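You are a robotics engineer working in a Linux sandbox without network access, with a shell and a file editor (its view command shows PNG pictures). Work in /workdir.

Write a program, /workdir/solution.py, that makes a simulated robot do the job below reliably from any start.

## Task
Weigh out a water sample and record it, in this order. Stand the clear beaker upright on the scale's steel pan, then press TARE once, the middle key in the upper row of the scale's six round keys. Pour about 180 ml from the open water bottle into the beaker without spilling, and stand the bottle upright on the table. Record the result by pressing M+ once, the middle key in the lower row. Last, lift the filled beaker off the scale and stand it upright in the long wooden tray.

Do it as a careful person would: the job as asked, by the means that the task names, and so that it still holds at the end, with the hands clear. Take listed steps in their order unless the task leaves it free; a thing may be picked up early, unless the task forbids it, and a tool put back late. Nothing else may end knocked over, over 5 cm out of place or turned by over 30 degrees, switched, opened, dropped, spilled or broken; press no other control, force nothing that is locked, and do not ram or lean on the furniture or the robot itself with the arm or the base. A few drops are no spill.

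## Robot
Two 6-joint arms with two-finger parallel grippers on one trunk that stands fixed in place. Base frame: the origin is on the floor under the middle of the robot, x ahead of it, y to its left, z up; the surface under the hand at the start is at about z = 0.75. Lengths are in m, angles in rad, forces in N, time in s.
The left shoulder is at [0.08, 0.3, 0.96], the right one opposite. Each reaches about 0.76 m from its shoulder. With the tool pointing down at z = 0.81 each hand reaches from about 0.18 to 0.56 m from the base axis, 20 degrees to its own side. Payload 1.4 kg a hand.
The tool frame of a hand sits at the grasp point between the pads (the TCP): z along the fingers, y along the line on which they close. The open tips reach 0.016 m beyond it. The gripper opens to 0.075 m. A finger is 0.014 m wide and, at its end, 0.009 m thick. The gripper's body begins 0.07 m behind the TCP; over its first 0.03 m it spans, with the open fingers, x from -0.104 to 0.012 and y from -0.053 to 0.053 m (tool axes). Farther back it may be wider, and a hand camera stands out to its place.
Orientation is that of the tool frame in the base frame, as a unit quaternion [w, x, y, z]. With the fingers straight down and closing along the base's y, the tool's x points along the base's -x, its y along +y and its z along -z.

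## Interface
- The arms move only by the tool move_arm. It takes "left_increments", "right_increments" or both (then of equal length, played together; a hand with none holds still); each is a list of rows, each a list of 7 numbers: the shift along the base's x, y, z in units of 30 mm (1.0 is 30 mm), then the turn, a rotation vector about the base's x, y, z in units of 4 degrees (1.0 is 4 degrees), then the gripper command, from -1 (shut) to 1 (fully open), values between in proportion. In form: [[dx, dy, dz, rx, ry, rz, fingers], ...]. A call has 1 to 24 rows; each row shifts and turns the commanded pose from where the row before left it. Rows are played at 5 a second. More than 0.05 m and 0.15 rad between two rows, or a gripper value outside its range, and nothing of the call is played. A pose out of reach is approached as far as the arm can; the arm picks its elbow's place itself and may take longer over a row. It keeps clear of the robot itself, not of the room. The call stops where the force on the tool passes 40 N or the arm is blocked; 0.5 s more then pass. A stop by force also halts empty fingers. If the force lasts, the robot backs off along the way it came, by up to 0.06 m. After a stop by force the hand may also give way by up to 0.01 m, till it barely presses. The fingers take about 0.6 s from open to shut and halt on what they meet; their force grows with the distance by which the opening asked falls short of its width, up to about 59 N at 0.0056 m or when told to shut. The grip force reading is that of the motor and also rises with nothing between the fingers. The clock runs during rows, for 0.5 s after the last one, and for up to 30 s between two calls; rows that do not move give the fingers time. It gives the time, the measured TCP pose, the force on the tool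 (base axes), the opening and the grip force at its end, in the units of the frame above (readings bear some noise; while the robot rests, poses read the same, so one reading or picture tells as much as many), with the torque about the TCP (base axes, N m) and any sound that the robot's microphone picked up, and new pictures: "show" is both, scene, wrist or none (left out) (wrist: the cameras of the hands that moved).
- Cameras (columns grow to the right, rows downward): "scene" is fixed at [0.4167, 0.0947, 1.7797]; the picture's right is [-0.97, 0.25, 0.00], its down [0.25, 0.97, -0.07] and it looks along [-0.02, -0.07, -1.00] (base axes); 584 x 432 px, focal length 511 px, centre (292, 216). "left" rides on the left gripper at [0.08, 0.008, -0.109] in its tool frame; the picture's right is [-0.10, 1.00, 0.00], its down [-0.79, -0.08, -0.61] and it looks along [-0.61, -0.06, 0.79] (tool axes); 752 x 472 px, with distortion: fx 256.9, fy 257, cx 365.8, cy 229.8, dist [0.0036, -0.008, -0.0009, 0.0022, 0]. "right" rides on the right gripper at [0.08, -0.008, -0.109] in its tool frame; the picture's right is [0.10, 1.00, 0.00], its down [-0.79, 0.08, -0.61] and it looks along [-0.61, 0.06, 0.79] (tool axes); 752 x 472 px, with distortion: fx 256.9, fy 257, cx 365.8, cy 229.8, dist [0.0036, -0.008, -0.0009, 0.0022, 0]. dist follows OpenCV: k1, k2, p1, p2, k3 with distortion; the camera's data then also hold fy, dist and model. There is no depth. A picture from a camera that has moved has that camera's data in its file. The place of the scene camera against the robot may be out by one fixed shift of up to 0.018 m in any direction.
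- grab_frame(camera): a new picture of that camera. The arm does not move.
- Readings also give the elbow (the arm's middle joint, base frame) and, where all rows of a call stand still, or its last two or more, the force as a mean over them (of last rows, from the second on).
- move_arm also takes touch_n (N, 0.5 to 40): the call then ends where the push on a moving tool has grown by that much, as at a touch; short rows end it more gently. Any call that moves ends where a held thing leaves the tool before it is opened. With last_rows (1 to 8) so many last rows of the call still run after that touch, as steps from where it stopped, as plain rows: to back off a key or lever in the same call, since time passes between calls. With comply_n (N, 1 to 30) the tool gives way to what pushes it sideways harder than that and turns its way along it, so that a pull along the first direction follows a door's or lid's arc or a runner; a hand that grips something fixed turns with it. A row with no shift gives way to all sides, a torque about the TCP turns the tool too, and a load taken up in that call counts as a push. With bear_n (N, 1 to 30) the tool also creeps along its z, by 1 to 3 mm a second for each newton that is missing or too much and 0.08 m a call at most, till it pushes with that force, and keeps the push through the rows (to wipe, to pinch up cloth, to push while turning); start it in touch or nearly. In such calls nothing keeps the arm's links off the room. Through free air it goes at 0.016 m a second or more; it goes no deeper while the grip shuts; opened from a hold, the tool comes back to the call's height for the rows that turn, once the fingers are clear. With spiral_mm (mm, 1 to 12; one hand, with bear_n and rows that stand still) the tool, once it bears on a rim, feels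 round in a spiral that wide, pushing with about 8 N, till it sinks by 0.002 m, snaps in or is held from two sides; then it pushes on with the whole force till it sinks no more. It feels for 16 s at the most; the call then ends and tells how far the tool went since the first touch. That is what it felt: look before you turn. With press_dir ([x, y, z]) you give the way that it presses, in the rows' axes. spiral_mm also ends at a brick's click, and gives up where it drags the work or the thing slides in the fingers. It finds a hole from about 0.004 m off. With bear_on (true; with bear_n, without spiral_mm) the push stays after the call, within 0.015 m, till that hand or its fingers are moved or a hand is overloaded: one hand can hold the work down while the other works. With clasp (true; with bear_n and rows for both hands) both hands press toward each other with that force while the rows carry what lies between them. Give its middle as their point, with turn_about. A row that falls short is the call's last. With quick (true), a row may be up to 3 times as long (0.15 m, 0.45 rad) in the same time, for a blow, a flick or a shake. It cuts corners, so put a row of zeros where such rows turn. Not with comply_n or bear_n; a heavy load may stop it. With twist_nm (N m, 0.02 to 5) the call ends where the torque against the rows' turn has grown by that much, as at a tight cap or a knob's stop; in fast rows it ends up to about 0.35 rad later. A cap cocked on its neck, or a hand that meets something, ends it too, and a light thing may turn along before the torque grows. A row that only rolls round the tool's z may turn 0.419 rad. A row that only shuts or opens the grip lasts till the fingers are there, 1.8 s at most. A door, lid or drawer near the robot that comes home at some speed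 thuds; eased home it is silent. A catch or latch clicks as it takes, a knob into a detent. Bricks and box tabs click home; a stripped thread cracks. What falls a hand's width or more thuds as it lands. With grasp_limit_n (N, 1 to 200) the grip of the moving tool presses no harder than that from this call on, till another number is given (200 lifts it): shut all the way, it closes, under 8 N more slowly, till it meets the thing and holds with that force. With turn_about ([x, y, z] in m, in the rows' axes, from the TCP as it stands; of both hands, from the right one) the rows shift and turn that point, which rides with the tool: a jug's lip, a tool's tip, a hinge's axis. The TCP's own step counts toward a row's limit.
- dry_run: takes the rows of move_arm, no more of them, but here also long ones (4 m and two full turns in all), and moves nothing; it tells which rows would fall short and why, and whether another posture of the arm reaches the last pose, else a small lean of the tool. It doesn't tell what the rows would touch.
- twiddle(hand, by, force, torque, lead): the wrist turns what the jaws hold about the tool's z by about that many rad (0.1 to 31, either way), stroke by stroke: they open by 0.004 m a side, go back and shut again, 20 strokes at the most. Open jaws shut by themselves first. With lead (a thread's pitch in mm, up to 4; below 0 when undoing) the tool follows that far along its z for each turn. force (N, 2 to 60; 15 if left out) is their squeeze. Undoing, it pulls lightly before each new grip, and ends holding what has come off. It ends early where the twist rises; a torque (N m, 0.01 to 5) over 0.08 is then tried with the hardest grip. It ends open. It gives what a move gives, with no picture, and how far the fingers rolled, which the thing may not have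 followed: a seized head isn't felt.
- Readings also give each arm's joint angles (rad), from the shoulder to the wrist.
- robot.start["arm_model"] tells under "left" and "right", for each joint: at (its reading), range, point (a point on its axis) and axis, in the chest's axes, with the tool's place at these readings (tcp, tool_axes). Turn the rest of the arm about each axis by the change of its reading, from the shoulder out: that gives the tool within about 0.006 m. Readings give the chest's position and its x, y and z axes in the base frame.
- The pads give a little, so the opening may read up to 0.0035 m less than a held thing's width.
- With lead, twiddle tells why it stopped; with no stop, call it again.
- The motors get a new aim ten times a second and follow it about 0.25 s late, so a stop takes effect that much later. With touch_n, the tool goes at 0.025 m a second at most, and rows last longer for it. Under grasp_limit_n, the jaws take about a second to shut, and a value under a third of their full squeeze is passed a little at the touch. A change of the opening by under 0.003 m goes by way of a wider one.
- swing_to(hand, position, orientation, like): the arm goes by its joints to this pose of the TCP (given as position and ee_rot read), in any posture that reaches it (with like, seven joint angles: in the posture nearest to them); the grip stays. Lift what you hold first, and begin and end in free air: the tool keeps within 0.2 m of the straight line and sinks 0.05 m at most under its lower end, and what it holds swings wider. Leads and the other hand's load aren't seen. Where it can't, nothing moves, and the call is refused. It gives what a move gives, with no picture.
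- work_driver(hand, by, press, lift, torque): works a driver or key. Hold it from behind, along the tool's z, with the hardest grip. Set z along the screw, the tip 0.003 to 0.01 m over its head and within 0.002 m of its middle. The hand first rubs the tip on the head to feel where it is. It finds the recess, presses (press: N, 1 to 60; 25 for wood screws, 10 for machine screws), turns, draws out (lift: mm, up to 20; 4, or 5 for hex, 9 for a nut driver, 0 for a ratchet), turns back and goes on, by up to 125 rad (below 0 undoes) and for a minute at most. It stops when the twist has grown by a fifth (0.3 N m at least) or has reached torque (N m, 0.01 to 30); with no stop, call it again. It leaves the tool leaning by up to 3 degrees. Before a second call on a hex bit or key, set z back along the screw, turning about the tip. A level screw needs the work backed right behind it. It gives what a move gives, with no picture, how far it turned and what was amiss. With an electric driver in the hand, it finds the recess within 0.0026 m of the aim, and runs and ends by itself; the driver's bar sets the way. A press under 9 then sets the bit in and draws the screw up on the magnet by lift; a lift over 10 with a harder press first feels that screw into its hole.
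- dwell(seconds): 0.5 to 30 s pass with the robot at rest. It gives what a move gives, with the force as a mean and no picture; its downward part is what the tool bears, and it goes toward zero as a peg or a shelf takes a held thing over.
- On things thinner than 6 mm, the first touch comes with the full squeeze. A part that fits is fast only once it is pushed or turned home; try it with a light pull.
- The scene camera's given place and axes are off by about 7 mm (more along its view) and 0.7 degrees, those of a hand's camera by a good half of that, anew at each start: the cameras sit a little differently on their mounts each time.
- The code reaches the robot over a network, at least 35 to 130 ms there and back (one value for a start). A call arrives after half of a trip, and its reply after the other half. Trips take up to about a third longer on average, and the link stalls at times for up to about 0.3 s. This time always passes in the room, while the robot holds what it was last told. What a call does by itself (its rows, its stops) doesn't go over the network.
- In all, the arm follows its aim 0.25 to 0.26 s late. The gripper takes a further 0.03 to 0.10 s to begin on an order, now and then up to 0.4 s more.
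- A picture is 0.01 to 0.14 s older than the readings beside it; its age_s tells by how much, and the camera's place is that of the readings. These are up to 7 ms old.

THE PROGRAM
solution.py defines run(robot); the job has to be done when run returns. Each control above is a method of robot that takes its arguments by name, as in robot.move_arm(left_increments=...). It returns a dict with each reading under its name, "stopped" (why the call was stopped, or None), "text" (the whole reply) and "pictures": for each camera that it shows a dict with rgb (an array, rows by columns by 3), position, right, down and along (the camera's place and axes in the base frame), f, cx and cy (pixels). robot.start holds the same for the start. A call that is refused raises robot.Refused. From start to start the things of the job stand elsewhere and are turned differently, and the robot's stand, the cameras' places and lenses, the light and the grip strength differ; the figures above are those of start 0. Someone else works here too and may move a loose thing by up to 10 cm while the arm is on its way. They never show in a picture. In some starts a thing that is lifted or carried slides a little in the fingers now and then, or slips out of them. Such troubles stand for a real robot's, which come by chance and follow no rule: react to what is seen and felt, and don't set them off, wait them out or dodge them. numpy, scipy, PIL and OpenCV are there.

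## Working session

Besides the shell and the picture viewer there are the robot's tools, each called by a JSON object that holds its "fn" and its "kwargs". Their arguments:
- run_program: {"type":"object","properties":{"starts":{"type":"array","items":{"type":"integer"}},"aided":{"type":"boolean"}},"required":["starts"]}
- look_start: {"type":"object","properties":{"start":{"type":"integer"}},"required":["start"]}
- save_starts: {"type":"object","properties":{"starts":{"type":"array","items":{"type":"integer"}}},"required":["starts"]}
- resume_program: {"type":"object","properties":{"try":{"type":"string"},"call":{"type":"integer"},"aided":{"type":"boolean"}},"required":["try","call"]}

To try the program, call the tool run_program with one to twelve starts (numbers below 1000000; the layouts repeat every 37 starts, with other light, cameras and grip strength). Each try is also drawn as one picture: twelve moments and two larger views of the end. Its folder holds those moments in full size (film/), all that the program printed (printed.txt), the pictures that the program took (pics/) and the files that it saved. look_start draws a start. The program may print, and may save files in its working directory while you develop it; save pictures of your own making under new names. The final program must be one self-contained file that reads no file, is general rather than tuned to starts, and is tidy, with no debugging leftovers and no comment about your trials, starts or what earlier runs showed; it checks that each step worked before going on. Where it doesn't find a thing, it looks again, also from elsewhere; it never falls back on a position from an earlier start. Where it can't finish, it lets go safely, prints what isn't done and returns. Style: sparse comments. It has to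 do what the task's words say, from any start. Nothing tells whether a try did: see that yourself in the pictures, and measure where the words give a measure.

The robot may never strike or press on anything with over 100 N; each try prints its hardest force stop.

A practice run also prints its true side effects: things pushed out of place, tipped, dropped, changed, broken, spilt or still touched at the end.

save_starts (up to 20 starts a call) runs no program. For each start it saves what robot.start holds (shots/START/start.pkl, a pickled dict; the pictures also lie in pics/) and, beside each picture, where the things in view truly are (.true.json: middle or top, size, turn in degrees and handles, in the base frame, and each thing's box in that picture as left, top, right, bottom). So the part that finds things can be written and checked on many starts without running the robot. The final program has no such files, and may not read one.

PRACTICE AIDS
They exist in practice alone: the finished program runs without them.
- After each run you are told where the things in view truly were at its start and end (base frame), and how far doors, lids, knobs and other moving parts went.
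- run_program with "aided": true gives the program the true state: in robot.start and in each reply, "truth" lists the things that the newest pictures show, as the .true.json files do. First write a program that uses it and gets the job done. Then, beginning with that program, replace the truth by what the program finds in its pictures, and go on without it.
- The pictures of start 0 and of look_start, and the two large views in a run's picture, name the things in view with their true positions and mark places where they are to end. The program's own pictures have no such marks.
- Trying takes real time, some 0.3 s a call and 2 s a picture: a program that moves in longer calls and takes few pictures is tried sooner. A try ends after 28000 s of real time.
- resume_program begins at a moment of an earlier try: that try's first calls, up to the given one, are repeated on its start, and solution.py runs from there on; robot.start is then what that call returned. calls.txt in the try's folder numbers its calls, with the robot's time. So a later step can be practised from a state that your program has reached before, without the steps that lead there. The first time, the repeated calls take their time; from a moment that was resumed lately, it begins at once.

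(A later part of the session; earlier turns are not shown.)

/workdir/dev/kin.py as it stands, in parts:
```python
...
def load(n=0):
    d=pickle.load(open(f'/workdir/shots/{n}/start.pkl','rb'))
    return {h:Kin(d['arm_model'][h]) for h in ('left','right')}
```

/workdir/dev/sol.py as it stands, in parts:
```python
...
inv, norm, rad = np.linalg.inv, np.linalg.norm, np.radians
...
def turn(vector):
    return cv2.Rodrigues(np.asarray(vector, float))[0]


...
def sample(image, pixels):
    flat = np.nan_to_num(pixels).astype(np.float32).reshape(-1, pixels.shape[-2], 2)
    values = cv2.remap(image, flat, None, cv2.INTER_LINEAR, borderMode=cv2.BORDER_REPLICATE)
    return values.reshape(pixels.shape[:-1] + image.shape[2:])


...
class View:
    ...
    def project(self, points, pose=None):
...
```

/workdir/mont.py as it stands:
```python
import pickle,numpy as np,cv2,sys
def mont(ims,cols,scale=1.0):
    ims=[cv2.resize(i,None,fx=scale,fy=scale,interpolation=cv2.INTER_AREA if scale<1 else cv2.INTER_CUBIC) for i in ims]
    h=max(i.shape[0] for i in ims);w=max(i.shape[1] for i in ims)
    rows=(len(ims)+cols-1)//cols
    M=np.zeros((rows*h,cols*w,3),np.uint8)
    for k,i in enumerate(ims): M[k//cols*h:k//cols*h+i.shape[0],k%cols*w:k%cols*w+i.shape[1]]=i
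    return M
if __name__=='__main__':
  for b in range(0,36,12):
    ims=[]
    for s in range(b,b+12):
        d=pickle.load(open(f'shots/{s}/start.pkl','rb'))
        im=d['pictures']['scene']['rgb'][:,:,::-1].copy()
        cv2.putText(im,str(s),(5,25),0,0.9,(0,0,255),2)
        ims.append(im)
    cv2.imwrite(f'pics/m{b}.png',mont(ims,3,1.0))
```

```bash
cd /workdir; cut -c1-190 runs/007_start0/out.txt | head -230
```

```text
[0 0s] == survey
[1 2s]    l 6 at [ 387  302 1008] err [1.  1.5 1.9] [-0.  -0.2  0.1] gap 0.0749 F [2.9, 0.3, -0.1]
[2 4s]    r 6 at [ 388 -299 1004] err [-0.2  0.5 -0.2] [ 0.   0.3 -0.2] gap 0.0748 F [-0.4, -0.2, -3.1]
[3 6s]    r 9 at [ 451 -259 1019] err [ 0.9  0.6 -0.8] [-0.2 -0.1 -0.1] gap 0.0748 F [-5.1, -1.1, -2.5]
[5 9s]    r 8 at [ 559 -141 1022] err [0.  0.4 1.5] [-0.1 -0.3 -0.3] gap 0.0748 F [-7.0, -1.5, -3.6]
[6 9s] panel right 0.93 0.68 off [-0.61  4.58 -1.49  0.56 -0.86  0.03]
[7 13s]    r 12 at [ 445  -67 1032] err [ 0.2 -0.   0.7] [-0.  -0.2 -0.2] gap 0.0748 F [-6.3, -3.8, -4.5]
[8 13s] panel right 0.93 0.67 off [-0.5   1.46 -2.54  1.21  0.12 -0.58]
[9 16s]    r 7 at [ 585 -115 1022] err [1.8 1.2 1.8] [-0.2 -0.3 -0.1] gap 0.0748 F [-0.1, 0.5, -0.1]
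[10 16s] panel right 0.71 0.56 off [ 2.56 -0.9   3.24  0.67 -0.34 -0.12]
[11 19s]    r 10 at [ 419 -300 1019] err [-0.6  0.4 -1.4] [-0.3  0.4  0. ] gap 0.0748 F [1.7, 0.9, 1.4]
[12 19s] panel right 0.89 0.46 off [ 1.88 -5.    3.48  0.09  0.49  0.01]
[12 19s] == survey left
[13 22s]    l 8 at [ 419  133 1059] err [-0.2  1.6 -1.4] [0.2 0.1 0.1] gap 0.0749 F [-3.7, 3.1, -3.3]
[14 22s] poor panel 0.73 0.24
[15 25s]    l 8 at [ 440  -36 1050] err [-1.5  2.4 -0.5] [ 0.   0.2 -0.2] gap 0.0749 F [-1.7, 5.2, -3.4]
[16 25s] panel left 0.77 0.54 off [12.02 -3.21 -0.71 -0.46  0.36  1.51]
[17 28s]    l 7 at [ 505  -14 1041] err [-0.2 -0.5  0.8] [-0.2 -0.2 -0.1] gap 0.0749 F [-0.9, -0.1, 1.2]
[18 28s] poor panel 0.67 0.3
[18 28s] state [ 0.88 -0.49 -0.07  1.09 -0.88 -0.78] [0.94 2.3  3.18] [-0.68  0.52 -0.27  2.24 -0.64 -0.33] [ 0.35 -2.52 -0.26] [645.36  46.48 820.56] -0.029272782475698735
[18 28s] bottle plan 1
[18 28s] == bottle high
[19 31s]    l 10 at [ 283   36 1008] err [ 0.2  1.5 -0.2] [ 0.2 -0.   0.1] gap 0.0749 F [1.9, -3.1, 1.2]
[20 31s] == bottle near
[21 34s]    l 11 at [317  28 927] err [ 0.1  0.5 -0.9] [0.  0.1 0.2] gap 0.0749 F [0.5, 0.4, 2.7]
[23 36s]    l 5 at [327  28 873] err [-2.   2.1 -2.9] [ 0.7  0.5 -0.2] gap 0.0749 F [-2.4, 2.1, 2.3]
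[24 37s]    l 2 at [331  23 878] err [ 1.9 -2.3  2.2] [-0.8 -0.4  0.2] gap 0.0749 F [-0.6, -0.8, 0.0]
[25 37s] == bottle mid
[26 38s]    l 2 at [332  26 877] err [2.6 0.6 0.9] [-0.1 -0.5  0.9] gap 0.0749 F [-1.4, 1.4, 0.9]
[27 40s]    l 6 at [363  21 868] err [2.1 1.2 0.4] [-0.1 -0.3  0.6] gap 0.0749 F [-2.5, 0.6, 2.4]
[28 41s]    l 2 at [364  17 871] err [ 3.  -2.5  2.9] [-1.  -0.7  0. ] gap 0.0749 F [-0.6, 1.2, 1.7]
[29 42s]    l 2 at [364  20 869] err [2.9 0.5 1.2] [-0.2 -0.4  0.7] gap 0.0749 F [-2.5, 1.5, 0.8]
[30 42s] == bottle in
[31 44s]    l 7 at [402  12 870] err [ 1.4 -0.5  1.7] [-0.3 -0.4  0.8] gap 0.0749 F [-2.3, 1.2, 1.6]
[33 46s]    l 5 at [402  10 870] err [ 1.8 -2.1  2. ] [-0.4 -0.3  0.4] gap 0.0585 F [-1.9, 1.2, 2.0]
[34 46s] == bottle lift
[35 48s]    l 7 at [403  12 900] err [3.2 0.1 2. ] [-0.4 -0.4  0.5] gap 0.0585 F [-0.7, 0.7, -5.5]
[36 48s] truth water bottle [394.  18. 886.] 0 in tool [15.8  3.8 -7.3] {}
[37 51s]    l 10 at [ 403   13 1016] err [2.9 1.1 2.8] [-0.7 -0.5  0.5] gap 0.0584 F [0.6, 0.7, -6.9]
[38 55s]    l 20 at [ 445  368 1014] err [-0.2  2.   1.2] [ 0.4 -0.3  0.7] gap 0.0584 F [-4.8, -0.2, -5.3]
[39 55s] truth water bottle [ 431.  370. 1000.] 3 in tool [16.  10.4 -6.9] {}
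[39 55s] == bottle down
[40 59s]    l 15 at [446 369 883] err [ 1.6  2.9 -0.3] [ 0.3 -0.5  0.6] gap 0.0584 F [0.5, -1.7, -0.8]
[41 61s]    l 7 at [446 368 871] err [1.7 2.8 4.9] [ 0.2 -1.5  0.5] gap 0.0584 F [0.0, -0.6, 0.7]
[42 64s]    l 9 at [446 368 870] err [1.4 2.2 4. ] [ 0.2 -1.4  0.5] gap 0.0584 F [0.0, 0.4, 4.2]
[43 65s]    l 4 at [446 367 870] err [-0.  -0.7  0.3] [-0.1 -0.3 -0.2] gap 0.0584 F [0.1, 0.4, 1.0]
[44 68s]    l 5 at [446 367 870] err [ 0.  -0.5  0.3] [ 0.  -0.3 -0.1] gap 0.0752 F [0.3, 0.1, -1.0]
[45 68s] truth water bottle [432. 367. 856.] 0 in tool [16.2  9.  -9.5] {}
[46 69s]    l 3 at [446 364 869] err [ 1.  -1.2  0.7] [-0.2 -0.4 -0.5] gap 0.0752 F [-1.1, 1.6, 0.2]
[47 69s] truth water bottle [432. 367. 856.] 0 in tool [14.5 10.6 -7.4] {}
[47 69s] == beaker high
[48 71s]    r 9 at [ 409 -114  967] err [-2.1  0.7 -2.6] [-0.3  0.6 -0.2] gap 0.0748 F [-0.4, -0.3, 1.2]
[49 71s] panel right 0.93 0.57 off [-0.12  1.52 -0.59  0.78  0.23 -0.16]
[49 71s] == beaker near
[50 74s]    r 6 at [439 -98 882] err [-2.8  0.5 -1.2] [-0.1  0.2 -0.3] gap 0.0748 F [0.9, 0.1, 3.2]
[52 76s]    r 5 at [455 -89 836] err [2.  3.6 5.5] [ 0.6 -1.  -0.3] gap 0.0748 F [-2.3, -0.9, 4.3]
[53 77s]    r 2 at [455 -90 835] err [2.  2.7 3.9] [ 1.2 -0.7  0.6] gap 0.0748 F [-3.5, -0.2, 3.1]
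[54 78s]    r 2 at [453 -93 830] err [-0.3 -1.2 -1.1] [-0.2  0.2 -0.1] gap 0.0748 F [-1.8, -0.3, 2.5]
[55 78s] == beaker mid
[56 79s]    r 2 at [454 -92 829] err [ 1.  -0.1 -2. ] [-0.1 -0.4  0.2] gap 0.0748 F [-1.9, -0.6, 1.4]
[57 80s]    r 2 at [458 -90 834] err [4.7 2.6 2.6] [ 0.5 -1.9  0.3] gap 0.0748 F [0.4, -0.2, 1.7]
[58 82s]    r 6 at [490 -73 830] err [8.1 4.2 6.8] [ 0.9 -2.7  0.4] gap 0.0748 F [-3.7, -1.8, 1.5]
[59 82s] == beaker in
[60 84s]    r 8 at [522 -58 830] err [5.5 0.8 7.3] [ 0.7 -2.1  0.3] gap 0.0747 F [-5.1, -4.3, 4.3]
[62 88s]    r 5 at [526 -53 833] err [9.3 6.  9.7] [ 1.6 -2.9  0.8] gap 0.0192 F [-1.5, -1.2, 3.3]
[63 88s] == beaker lift
[64 90s]    r 8 at [524 -56 854] err [6.9 2.8 0.9] [ 0.6 -1.9  0.7] gap 0.0152 F [0.5, -0.3, -4.2]
[65 90s] truth lab beaker [512. -33. 816.] 10 in tool [31.6 26.1 21.4] {}
[66 93s]    r 10 at [522 -57 966] err [8.7 3.2 1. ] [ 0.4 -1.8  0.7] gap 0.0131 F [-0.1, -0.1, -3.5]
[67 97s]    r 15 at [547 140 970] err [8.3 3.3 4.7] [ 1.2 -2.5  0.1] gap 0.013 F [-7.0, -6.0, -3.5]
[68 97s] truth lab beaker [531. 162. 928.] 13 in tool [33.2 27.5 25.6] {}
[68 97s] == beaker down
[69 98s]    r 5 at [549 143 952] err [7.2 3.6 7.2] [ 1.1 -2.2  0.1] gap 0.013 F [-0.2, -0.1, 1.7]
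[70 100s]    r 2 at [547 143 952] err [5.5 3.5 7.4] [ 1.6 -1.7 -0.1] gap 0.013 F [6.7, 5.3, 0.0]
[71 100s]    r 2 at [543 141 950] err [2.  2.2 5.9] [ 1.  -0.8 -0.2] gap 0.013 F [-5.0, -5.6, -1.3]
[72 102s]    r 7 at [547 146 950] err [ 5.7  7.1 22.5] [ 3.  -2.8 -0.2] gap 0.013 F [4.9, 3.2, 4.8]
[73 105s]    r 9 at [546 146 949] err [ 5.   6.8 21.1] [ 3.  -2.6 -0. ] gap 0.013 F [-2.2, -3.4, 3.2]
[74 106s]    r 4 at [548 146 951] err [ 1.7 -0.1  2.6] [ 0.4 -0.4 -0.1] gap 0.013 F [0.4, -0.5, 0.0]
[75 108s]    r 5 at [548 146 950] err [1.4 0.4 1.4] [ 0.5 -0.5 -0.3] gap 0.075 F [2.8, 2.9, 0.8]
[76 108s] truth lab beaker [522. 171. 904.] 0 in tool [41.4 35.1 21.9] {}
[77 111s]    r 11 at [495  98 954] err [ 0.4 -0.4 -4.6] [-0.5  0.5 -0.3] gap 0.075 F [3.2, 3.5, 0.4]
[78 111s] truth lab beaker [464. 144. 903.] 16 in tool [40.  54.3 34.1] {}
[79 113s]    r 6 at [ 467   72 1015] err [ 1.4  0.  -3.4] [-0.   0.1 -0.3] gap 0.075 F [4.0, 3.0, -0.3] heard: thud
[80 113s] truth lab beaker [  5. 298.  69.] 101 in tool [912.6 469.1 328.5] {}
[80 113s] == press tare key
[81 116s]    r 13 at [631 -28 909] err [-0.4  1.5  3.6] [-0.1 -0.8 -0. ] gap 0.0 F [-6.3, -1.0, -0.7]
[82 118s]    r 6 at [640  22 857] err [0.3 1.1 3.6] [ 0.1 -0.5 -0.2] gap 0.0 F [-9.0, -4.1, 0.6]
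[83 118s] panel right 0.89 0.63 off [-0.8   0.66  1.76  1.21 -0.04  0.12]
[83 118s] display '0000' 0.02 0.8 100.0
[83 118s] tip [ 0.6  1.7 25.4] -0.0
[84 120s]    r 5 at [639  29 846] err [-0.5  0.   1.9] [-0.2 -0.1  0. ] gap 0.0 F [-8.6, -4.5, 1.3]
[85 122s]    r 2 at [641  29 846] err [1.6 0.2 1.7] [-0.1 -0.5 -0.4] gap 0.0 F [-11.6, -6.4, 1.1]
[86 122s]    r 2 at [639  29 845] err [-0.1  0.3  1.1] [-0.3  0.  -0.4] gap 0.0 F [4.2, 2.3, 0.9]
[87 123s]    r 2 at [639  29 845] err [ 0.  -0.   0.6] [-0.3  0.  -0.4] gap 0.0 F [-0.3, 0.0, 0.6]
[88 123s] panel right 0.88 0.6 off [0.01 0.55 1.35 1.13 0.05 0.06]
[88 123s] display '0000' 0.01 0.84 105.0
[88 123s] tip [-1.2 -0.6 12.4] -0.0
[89 126s]    r 4 at [642  31 842] err [ 2.1 -0.5  1.8] [-0.4 -0.1 -0.3] gap 0.0 F [-8.1, -4.8, 0.3]
[90 126s]    r 2 at [638  30 833] err [-2.3 -1.2 -7.3] [-0.5  1.1 -0.2] gap 0.0 F [8.3, 3.1, 0.7]
[91 128s]    r 2 at [638  33 836] err [-1.9  1.3 -3.9] [0.3 0.7 0.1] gap 0.0 F [-4.8, -3.2, 0.7]
[92 129s]    r 2 at [641  35 840] err [ 0.7  3.8 -0.1] [ 0.5 -0.3  0.2] gap 0.0 F [-14.6, -6.3, 1.0]
[93 129s] panel right 0.86 0.58 off [ 1.08  2.41  1.95  1.19 -0.16  0.21]
[93 129s] display '0000' 0.02 0.74 103.0
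[93 129s] tip [-0.3  0.6  4.3] -0.0
[94 130s]    r 3 at [642  36 839] err [0.6 2.2 0.9] [ 0.5 -0.5  0.2] gap 0.0 F [4.5, 0.5, 0.8]
[95 131s]    r 2 at [641  36 841] err [0.4 1.4 2.1] [ 0.4 -0.2 -0.2] gap 0.0 F [-1.0, -0.4, 0.8]
[96 132s]    r 2 at [642  35 836] err [ 0.8  0.3 -2.7] [-0.2  0.1 -0.6] gap 0.0 F [9.3, 2.5, 0.4]
[97 133s]    r 2 at [641  35 837] err [ 0.   0.3 -1.5] [-0.1  0.1 -0.3] gap 0.0 F [-6.9, -3.4, -0.4]
[98 133s] panel right 0.87 0.57 off [-0.54  0.28  0.34  1.02  0.19  0.06]
[98 133s] display '0000' 0.01 0.82 102.0
[98 133s] tip [ 0.6 -0.2  4.2] -0.0
[99 136s]    r 4 at [641  35 835] err [0.9 0.1 0.3] [ 0.2 -0.5 -0.3] gap 0.0 F [8.4, 3.1, 1.0] heard: click
[100 136s]    r 2 at [640  34 835] err [ 0.6 -0.6  0.9] [ 0.1 -0.4 -0.3] gap 0.0 F [4.0, 2.0, 1.0]
[101 137s]    r 2 at [638  34 834] err [-1.6 -0.9 -0.6] [-0.   0.2 -0.1] gap 0.0 F [9.0, 3.6, 1.8]
[102 138s]    r 2 at [640  35 836] err [-0.1  0.4  1.1] [ 0.3 -0.3 -0.1] gap 0.0 F [6.8, 1.2, 0.8]
[103 138s] panel right 0.87 0.57 off [-0.31 -0.54 -0.25  0.89  0.21 -0.06]
[103 138s] display '0000' 0.01 0.79 93.0
[103 138s] tip [-0.6  0.1  3.6] 0.0003
[104 140s]    r 4 at [640  35 834] err [-0.4 -0.5  2.6] [ 0.2 -0.2 -0. ] gap 0.0 F [-8.6, -4.3, 1.2]
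[105 140s] panel right 0.87 0.58 off [-0.73  0.32 -0.3   0.84  0.16  0.01]
[105 140s] display '0000' 0.01 0.8 112.0
[105 140s] tip [-0.8 -0.7  2.8] 0.0002
[106 142s]    r 3 at [640  36 834] err [-0.5  0.2  2.5] [ 0.3 -0.  -0.3] gap 0.0 F [-2.0, -2.3, 2.7] heard: click
[106 142s] force 0.5
[107 142s] panel right 0.87 0.57 off [-0.37  0.58 -0.43  0.79  0.15  0.02]
[107 142s] display '0000' 0.01 0.81 100.0
[107 142s] tip [-0.8 -0.8  2.3] 0.0007
[108 144s]    r 3 at [640  36 834] err [-0.7  0.4  2.3] [ 0.2 -0.  -0.1] gap 0.0 F [-3.5, -3.1, 1.9]
[108 144s] force 1
[109 144s] panel right 0.87 0.58 off [-0.53  0.65 -0.58  0.71  0.17  0.06]
[109 144s] display '0000' 0.01 0.84 105.0
[109 144s] tip [-0.8 -0.8  2.3] 0.0007
[110 146s]    r 3 at [640  36 833] err [-0.8  0.6  1.6] [ 0.2  0.2 -0.1] gap 0.0 F [-14.8, -8.9, 2.3]
[110 146s] force 1.5
[111 146s] panel right 0.86 0.58 off [-0.94  0.5  -0.94  0.64  0.27 -0.02]
[111 146s] display '0000' 0.01 0.8 106.0
[111 146s] tip [-0.8 -0.8  2.3] 0.0007
[112 148s]    r 3 at [640  37 833] err [-0.5  1.1  2. ] [ 0.3  0.2 -0.1] gap 0.0 F [5.0, 0.4, 4.1]
[112 148s] force 2
[113 148s] panel right 0.87 0.58 off [-0.18  0.78 -0.76  0.63  0.19  0.05]
[113 148s] display '0000' 0.01 0.8 107.0
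[113 148s] tip [-0.8 -0.8  2.2] 0.0008
[114 149s]    r 3 at [640  37 833] err [-0.9  1.   1.8] [ 0.4  0.3 -0.1] gap 0.0 F [2.9, -0.6, 4.2]
[114 149s] force 3
[115 149s] panel right 0.86 0.58 off [-0.71  0.69 -0.94  0.6   0.25  0.05]
[115 149s] display '0000' 0.01 0.83 111.0
[115 149s] tip [-0.8 -0.8  2.2] 0.0008
[116 151s]    r 3 at [639  37 832] err [-1.4  1.3  1.4] [0.5 0.2 0.2] gap 0.0 F [-2.4, -4.9, 4.3]
[116 151s] force 4
[117 151s] panel right 0.86 0.57 off [-0.92  0.59 -1.15  0.56  0.31  0.04]
[117 151s] display '0000' 0.01 0.8 104.0
[117 151s] tip [-0.8 -0.8  2.2] 0.0007
[118 153s]    r 3 at [639  38 832] err [-1.9  1.9  0.8] [0.7 0.4 0.1] gap 0.0 F [-6.5, -6.5, 5.2]
[118 153s] force 5
[119 153s] panel right 0.84 0.57 off [-1.48  0.8  -1.94  0.53  0.34  0.  ]
[119 153s] display '0000' 0.02 0.74 111.0
[119 153s] tip [-0.8 -0.8  2.2] 0.0008
[120 155s]    r 3 at [639  38 831] err [-2.   2.3  0.4] [0.6 0.6 0.3] gap 0.0 F [-11.8, -9.9, 5.0]
[120 155s] force 6
[121 155s] panel right 0.83 0.57 off [-1.67  0.66 -2.24  0.47  0.46 -0.01]
[121 155s] display '0000' 0.01 0.77 100.0
[121 155s] tip [-0.8 -0.8  2.2] 0.0008
[122 157s]    r 6 at [638  28 833] err [ -2.8   1.1 -10. ] [-0.   0.6  0.4] gap 0.0 F [7.4, 3.8, -2.0]
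[123 157s] panel right 0.82 0.57 off [ 2.41 -1.66  3.76  0.44 -0.29 -0.2 ]
[123 157s] display '0000' 0.01 0.86 104.0
[123 157s] tip [-5.7 -5.8  3. ] -0.0
[124 160s]    r 7 at [629 -29 899] err [-2.7  0.7 -6.6] [0.2 0.5 0. ] gap 0.0 F [7.5, 2.5, -0.1]
[125 160s] panel right 0.92 0.73 off [ 2.41 -2.76  3.26  0.45 -0.39 -0.09]
[125 160s] display '0000' 0.01 0.82 79.0
[125 160s] tip [-14.5  -6.8  90.9] -0.0
[125 160s] == watch
[126 164s]    r 9 at [575 -55 952] err [-0.6 -0.3 -7.9] [-0.3  0.7 -0.1] gap 0.0752 F [5.2, 2.3, 0.9]
[127 164s] panel right 0.92 0.77 off [ 2.08 -1.46  2.08  0.64 -0.25 -0.06]
[127 164s] == bottle again
[128 167s]    l 5 at [445 364 868] err [ 1.1 -1.5  1.4] [-0.2 -0.6 -0.4] gap 0.0582 F [1.1, 0.1, -0.4]
[129 170s]    l 8 at [454 366 921] err [ 9.3 -0.1 23. ] [-0.3 -5.4  0.6] gap 0.0346 F [-1.7, 0.0, -0.4]
[130 172s]    l 10 at [ 446  365 1013] err [ 0.8 -0.6 -0.1] [ 0.1 -0.4 -0.2] gap 0.0251 F [0.8, 0.0, -6.3]
[130 172s] == tilt
[131 176s]    l 24 at [ 239  434 1013] err [ 118.  -104.8    9.3] [ -1.4 -11.   -1.9] gap 0.0251 F [2.5, -8.4, -6.0] the left forearm leant on something, up to 24 N stops so far: 1 stopped i
[131 176s] Traceback (most recent call last):
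  File "solution.py", line 881, in run
    _run(_Proxy(robot))
    ~~~~^^^^^^^^^^^^^^^
  File "solution.py", line 821, in run
    Job(robot).do()
    ~~~~~~~~~~~~~^^
  File "solution.py", line 813, in do
    self.pour(true_place('lab beaker'))
    ~~~~~~~~~^^^^^^^^^^^^^^^^^^^^^^^^^^
  File "solution.py", line 777, in pour
    L.move(pose(0), 0.08)
    ~~~~~~^^^^^^^^^^^^^^^
  File "solution.py", line 202, in move
    self.trace([frame(turn(s * step[3:]) @ start[:3, :3], start[:3, 3] + s * step[:3]) for s in eased(rows)], **options)
    ~~~~~~~~~~^^^^^^^^^^^^^^^^^^^^^^^^^^^^^^^^^^^^^^^^^^^^^^^^^^^^^^^^^^^^^^^^^^^^^^^^^^^^^^^^^^^^^^^^^^^^^^^^^^^^^^^^^^
  File "solution.py", line 195, in trace
    self.follow(goals[1:], **options)
    ~~~~~~~~~~~^^^^^^^^^^^^^^^^^^^^^^
  File "solution.py", line 175, in follow
    self.play(commands[first:first + 24], options)
    ~~~~~~~~~^^^^^^^^^^^^^^^^^^^^^^^^^^^^^^^^^^^^^
  File "solution.py", line 188, in play
    raise Stopped(f"the {self.hand} arm was stopped: {reply['stopped']}")
<run_path>.Stopped: the left arm was stopped: stopped in row 17 (left hand): the arm was blocked (forearm on something outside); the commanded pose is now the measured one

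[131 176s] cpu 20
```

View /workdir/runs/007_start0/film.png

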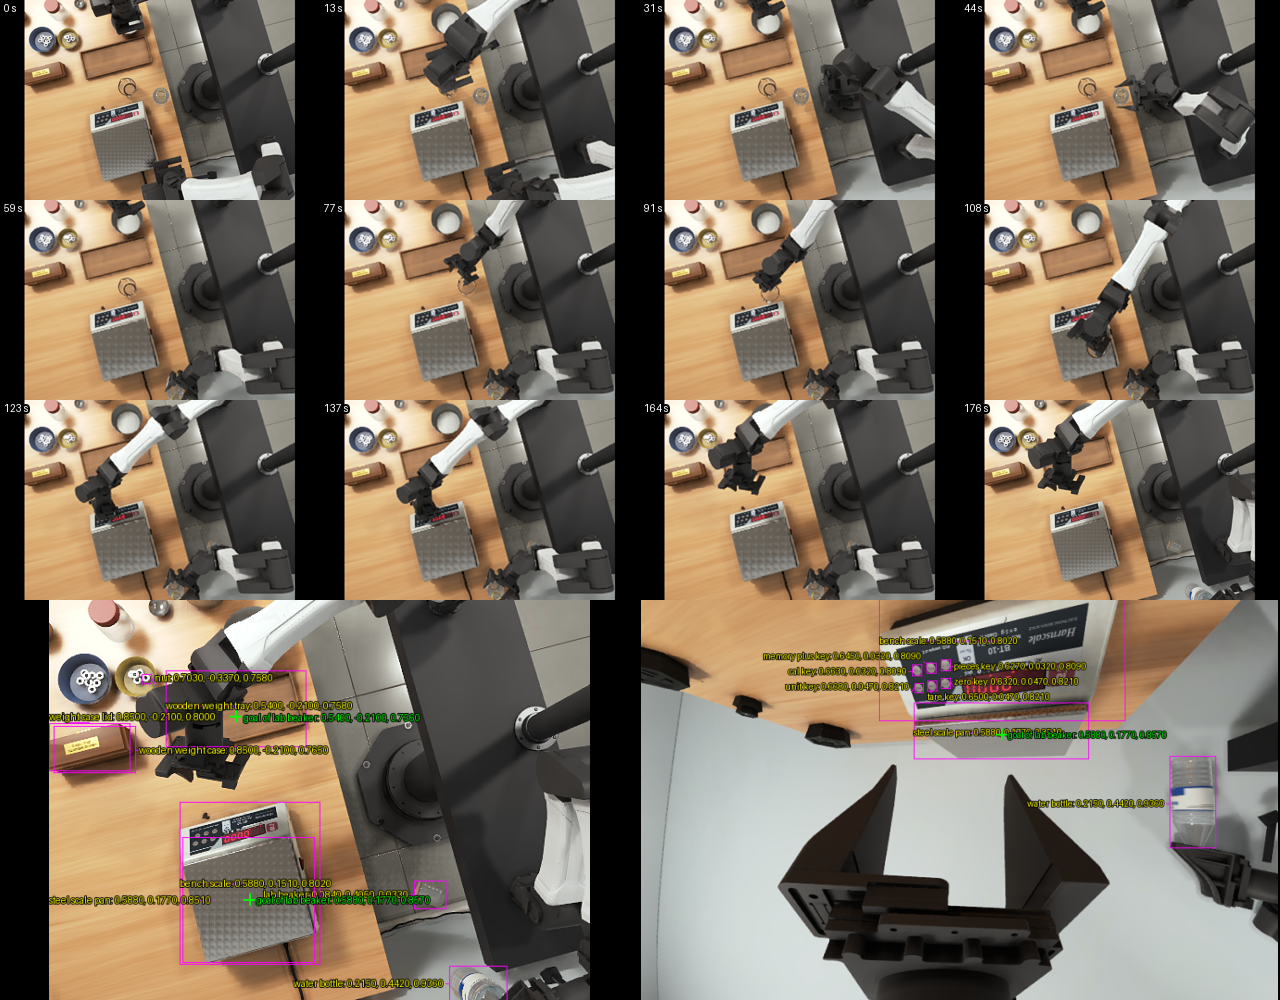

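```bash
cd /workdir; cat > show.py <<'E'
import pickle,cv2,numpy as np,sys,glob
from mont import mont
run=glob.glob(f'/workdir/runs/{sys.argv[1]}*')[0];sel=sys.argv[2].split(',');cols=int(sys.argv[3]);sc=float(sys.argv[4])
crop=[int(x) for x in sys.argv[5].split(',')] if len(sys.argv)>5 else [0,472,0,752]
L=pickle.load(open(f'{run}/log.pkl','rb'));ims=[]
def hit(l):
    for s in sel:
        if '-' in s and s[0].isdigit():
            a,b=s.split('-')
            if int(a)<=l['n']<=int(b): return True
        elif s==str(l['n']) or s==l['tag']: return True
for l in L:
    if hit(l):
        im=l['rgb'][::-1,::-1,::-1][crop[0]:crop[1],crop[2]:crop[3]]
        im=cv2.resize(im,None,fx=sc,fy=sc,interpolation=cv2.INTER_AREA if sc<1 else cv2.INTER_CUBIC)
        cv2.putText(im,f"{l['n']} {l['tag']}",(3,12),0,.4,(0,0,255),1);ims.append(im)
cv2.imwrite('/workdir/pics/a.png',mont(ims,cols,1))
E
python show.py 007 20-34,49-65 4 0.75 100,472,130,630; python - <<'E'
import pickle
for l in pickle.load(open('runs/007_start0/log.pkl','rb')):
    if 45<l['n']<66: print(l['n'],l['truth']['lab beaker']['centre'],'lab beaker' in l['fresh'])
E
```

```text
47 [0.518, -0.06, 0.797] True
49 [0.518, -0.06, 0.797] True
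51 [0.442, -0.044, 0.797] True
55 [0.437, -0.048, 0.801] True
59 [0.464, -0.039, 0.797] True
61 [0.497, -0.028, 0.8] True
63 [0.514, -0.032, 0.799] True
65 [0.517, -0.032, 0.816] True
```

View /workdir/pics/a.png

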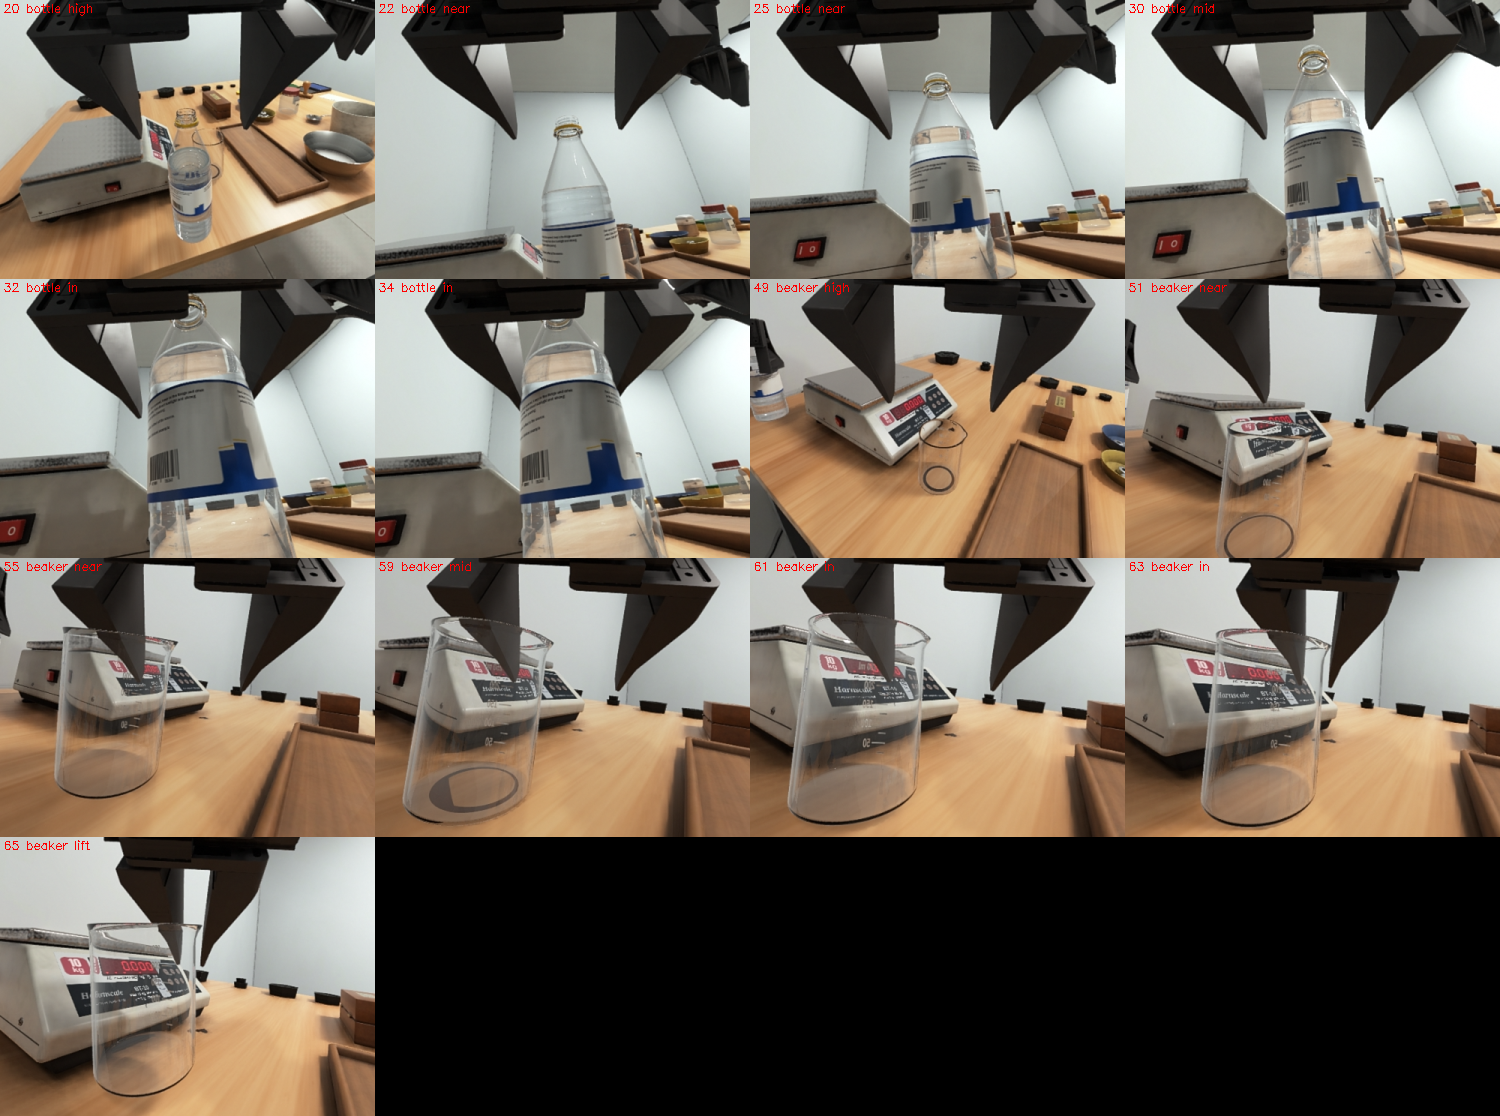

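```bash
cd /workdir; python show.py 007 1-18,127 3 0.75 130,472,40,712
```

```text
(no output)
```

View /workdir/pics/a.png

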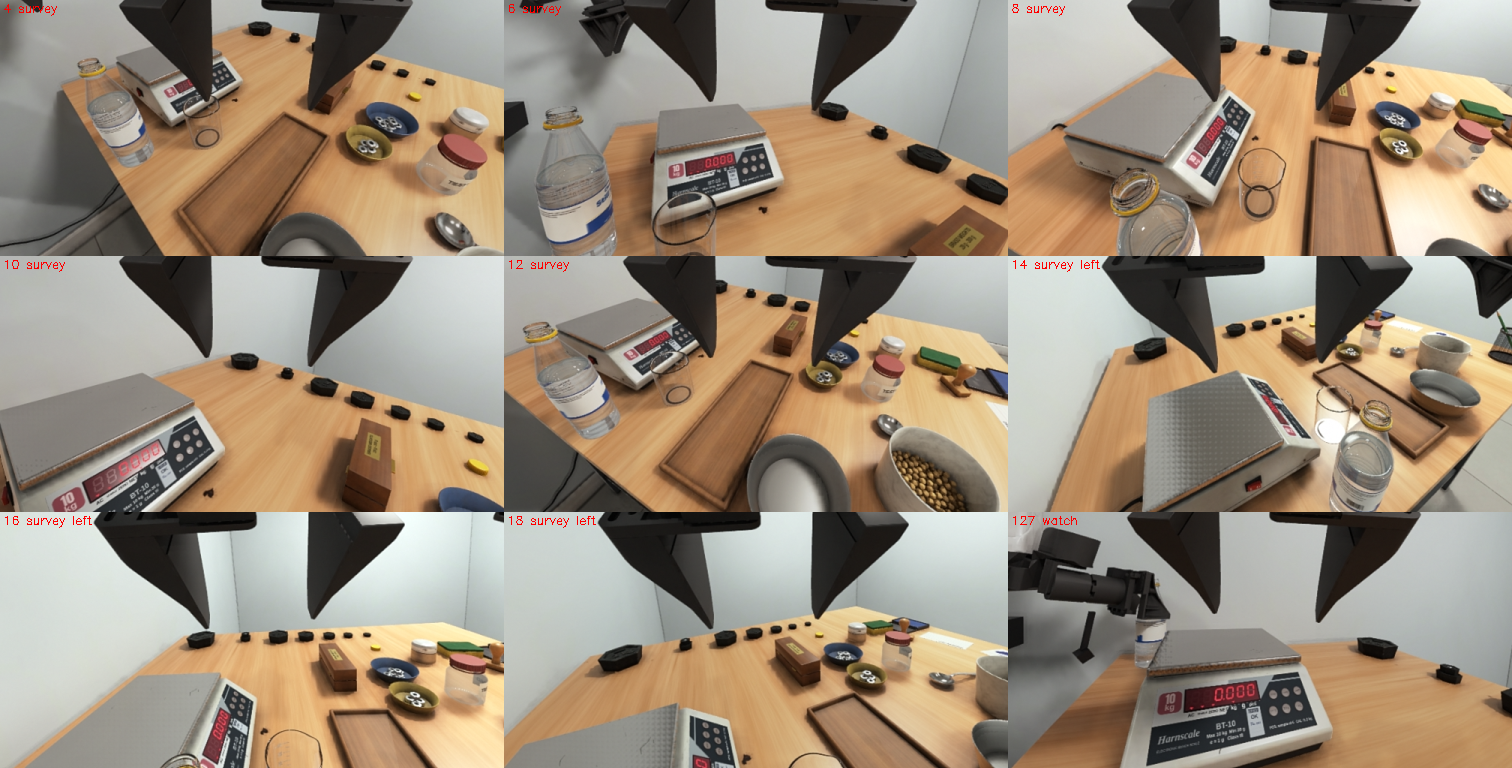

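```bash
cd /workdir/dev; cat > off.py <<'E'
from sol import *
import sol,pickle,glob,sys,time
sys.path.insert(0,'/workdir')
from mont import mont
sol.note=lambda *a: None
class V(View):
    pose=None;tool=None
    def __init__(s,l,final=False):
        s.l=l;s.rgb=l['rgb'].astype(np.float32);s.pose=l['final_pose'] if final else l['pose'];s.tool=l['tool'];s.focal=l['focal'];s.centre=l['centre'];s.distortion=l['distortion'];s.gap=l['gap']
        s.state=l['final_state'] if final else l['state'];s.n=l['n'];s.tag=l['tag'];s.maps={}
    def true(s,name):
        T=s.l['truth'];return s.state[24:27]+turn(Z*s.state[27])@(np.array(T[name]['centre'])-T['tare key']['centre'])
def views(run,final=False): return {l['n']:V(l,final) for l in pickle.load(open(glob.glob(f'/workdir/runs/{run}*')[0]+'/log.pkl','rb'))}
def save(ims,cols,sc=1): cv2.imwrite('/workdir/pics/a.png',mont([np.clip(i,0,255).astype(np.uint8)[:,:,::-1] for i in ims],cols,sc))
E
cat > t30.py <<'E'
from off import *
W=views('007',True);ims=[]
for n in (4,6,12,20,25,30):
    v=W[n];c=v.true('water bottle');c[2]=.75
    u=v.pose[:3,3]-c;u[2]=0;u/=norm(u);w=np.cross(Z,u)
    b,h=np.meshgrid(np.arange(-.045,.045,.00033333),np.arange(.225,0,-.00033333))
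    r=np.interp(h,(0,.14,.185,.225),(.032,.032,.016,.016))
    a=np.sqrt(np.maximum(r*r-b*b,0))
    im=sample(v.rgb,v.project(c+a[...,None]*u+b[...,None]*w+h[...,None]*Z)).astype(np.uint8).copy()
    for z in range(0,225,10): cv2.line(im,(0,(225-z)*3),(12,(225-z)*3),(255,0,0));cv2.putText(im,str(z),(13,(225-z)*3+4),0,.35,(255,0,0))
    for x in (-32,0,32): cv2.line(im,((45+x)*3,0),((45+x)*3,15),(0,255,0));cv2.line(im,((45+x)*3,640),((45+x)*3,675),(0,255,0))
    ims.append(im)
save(ims,6,.95)
E
python t30.py
```

```text
(no output)
```

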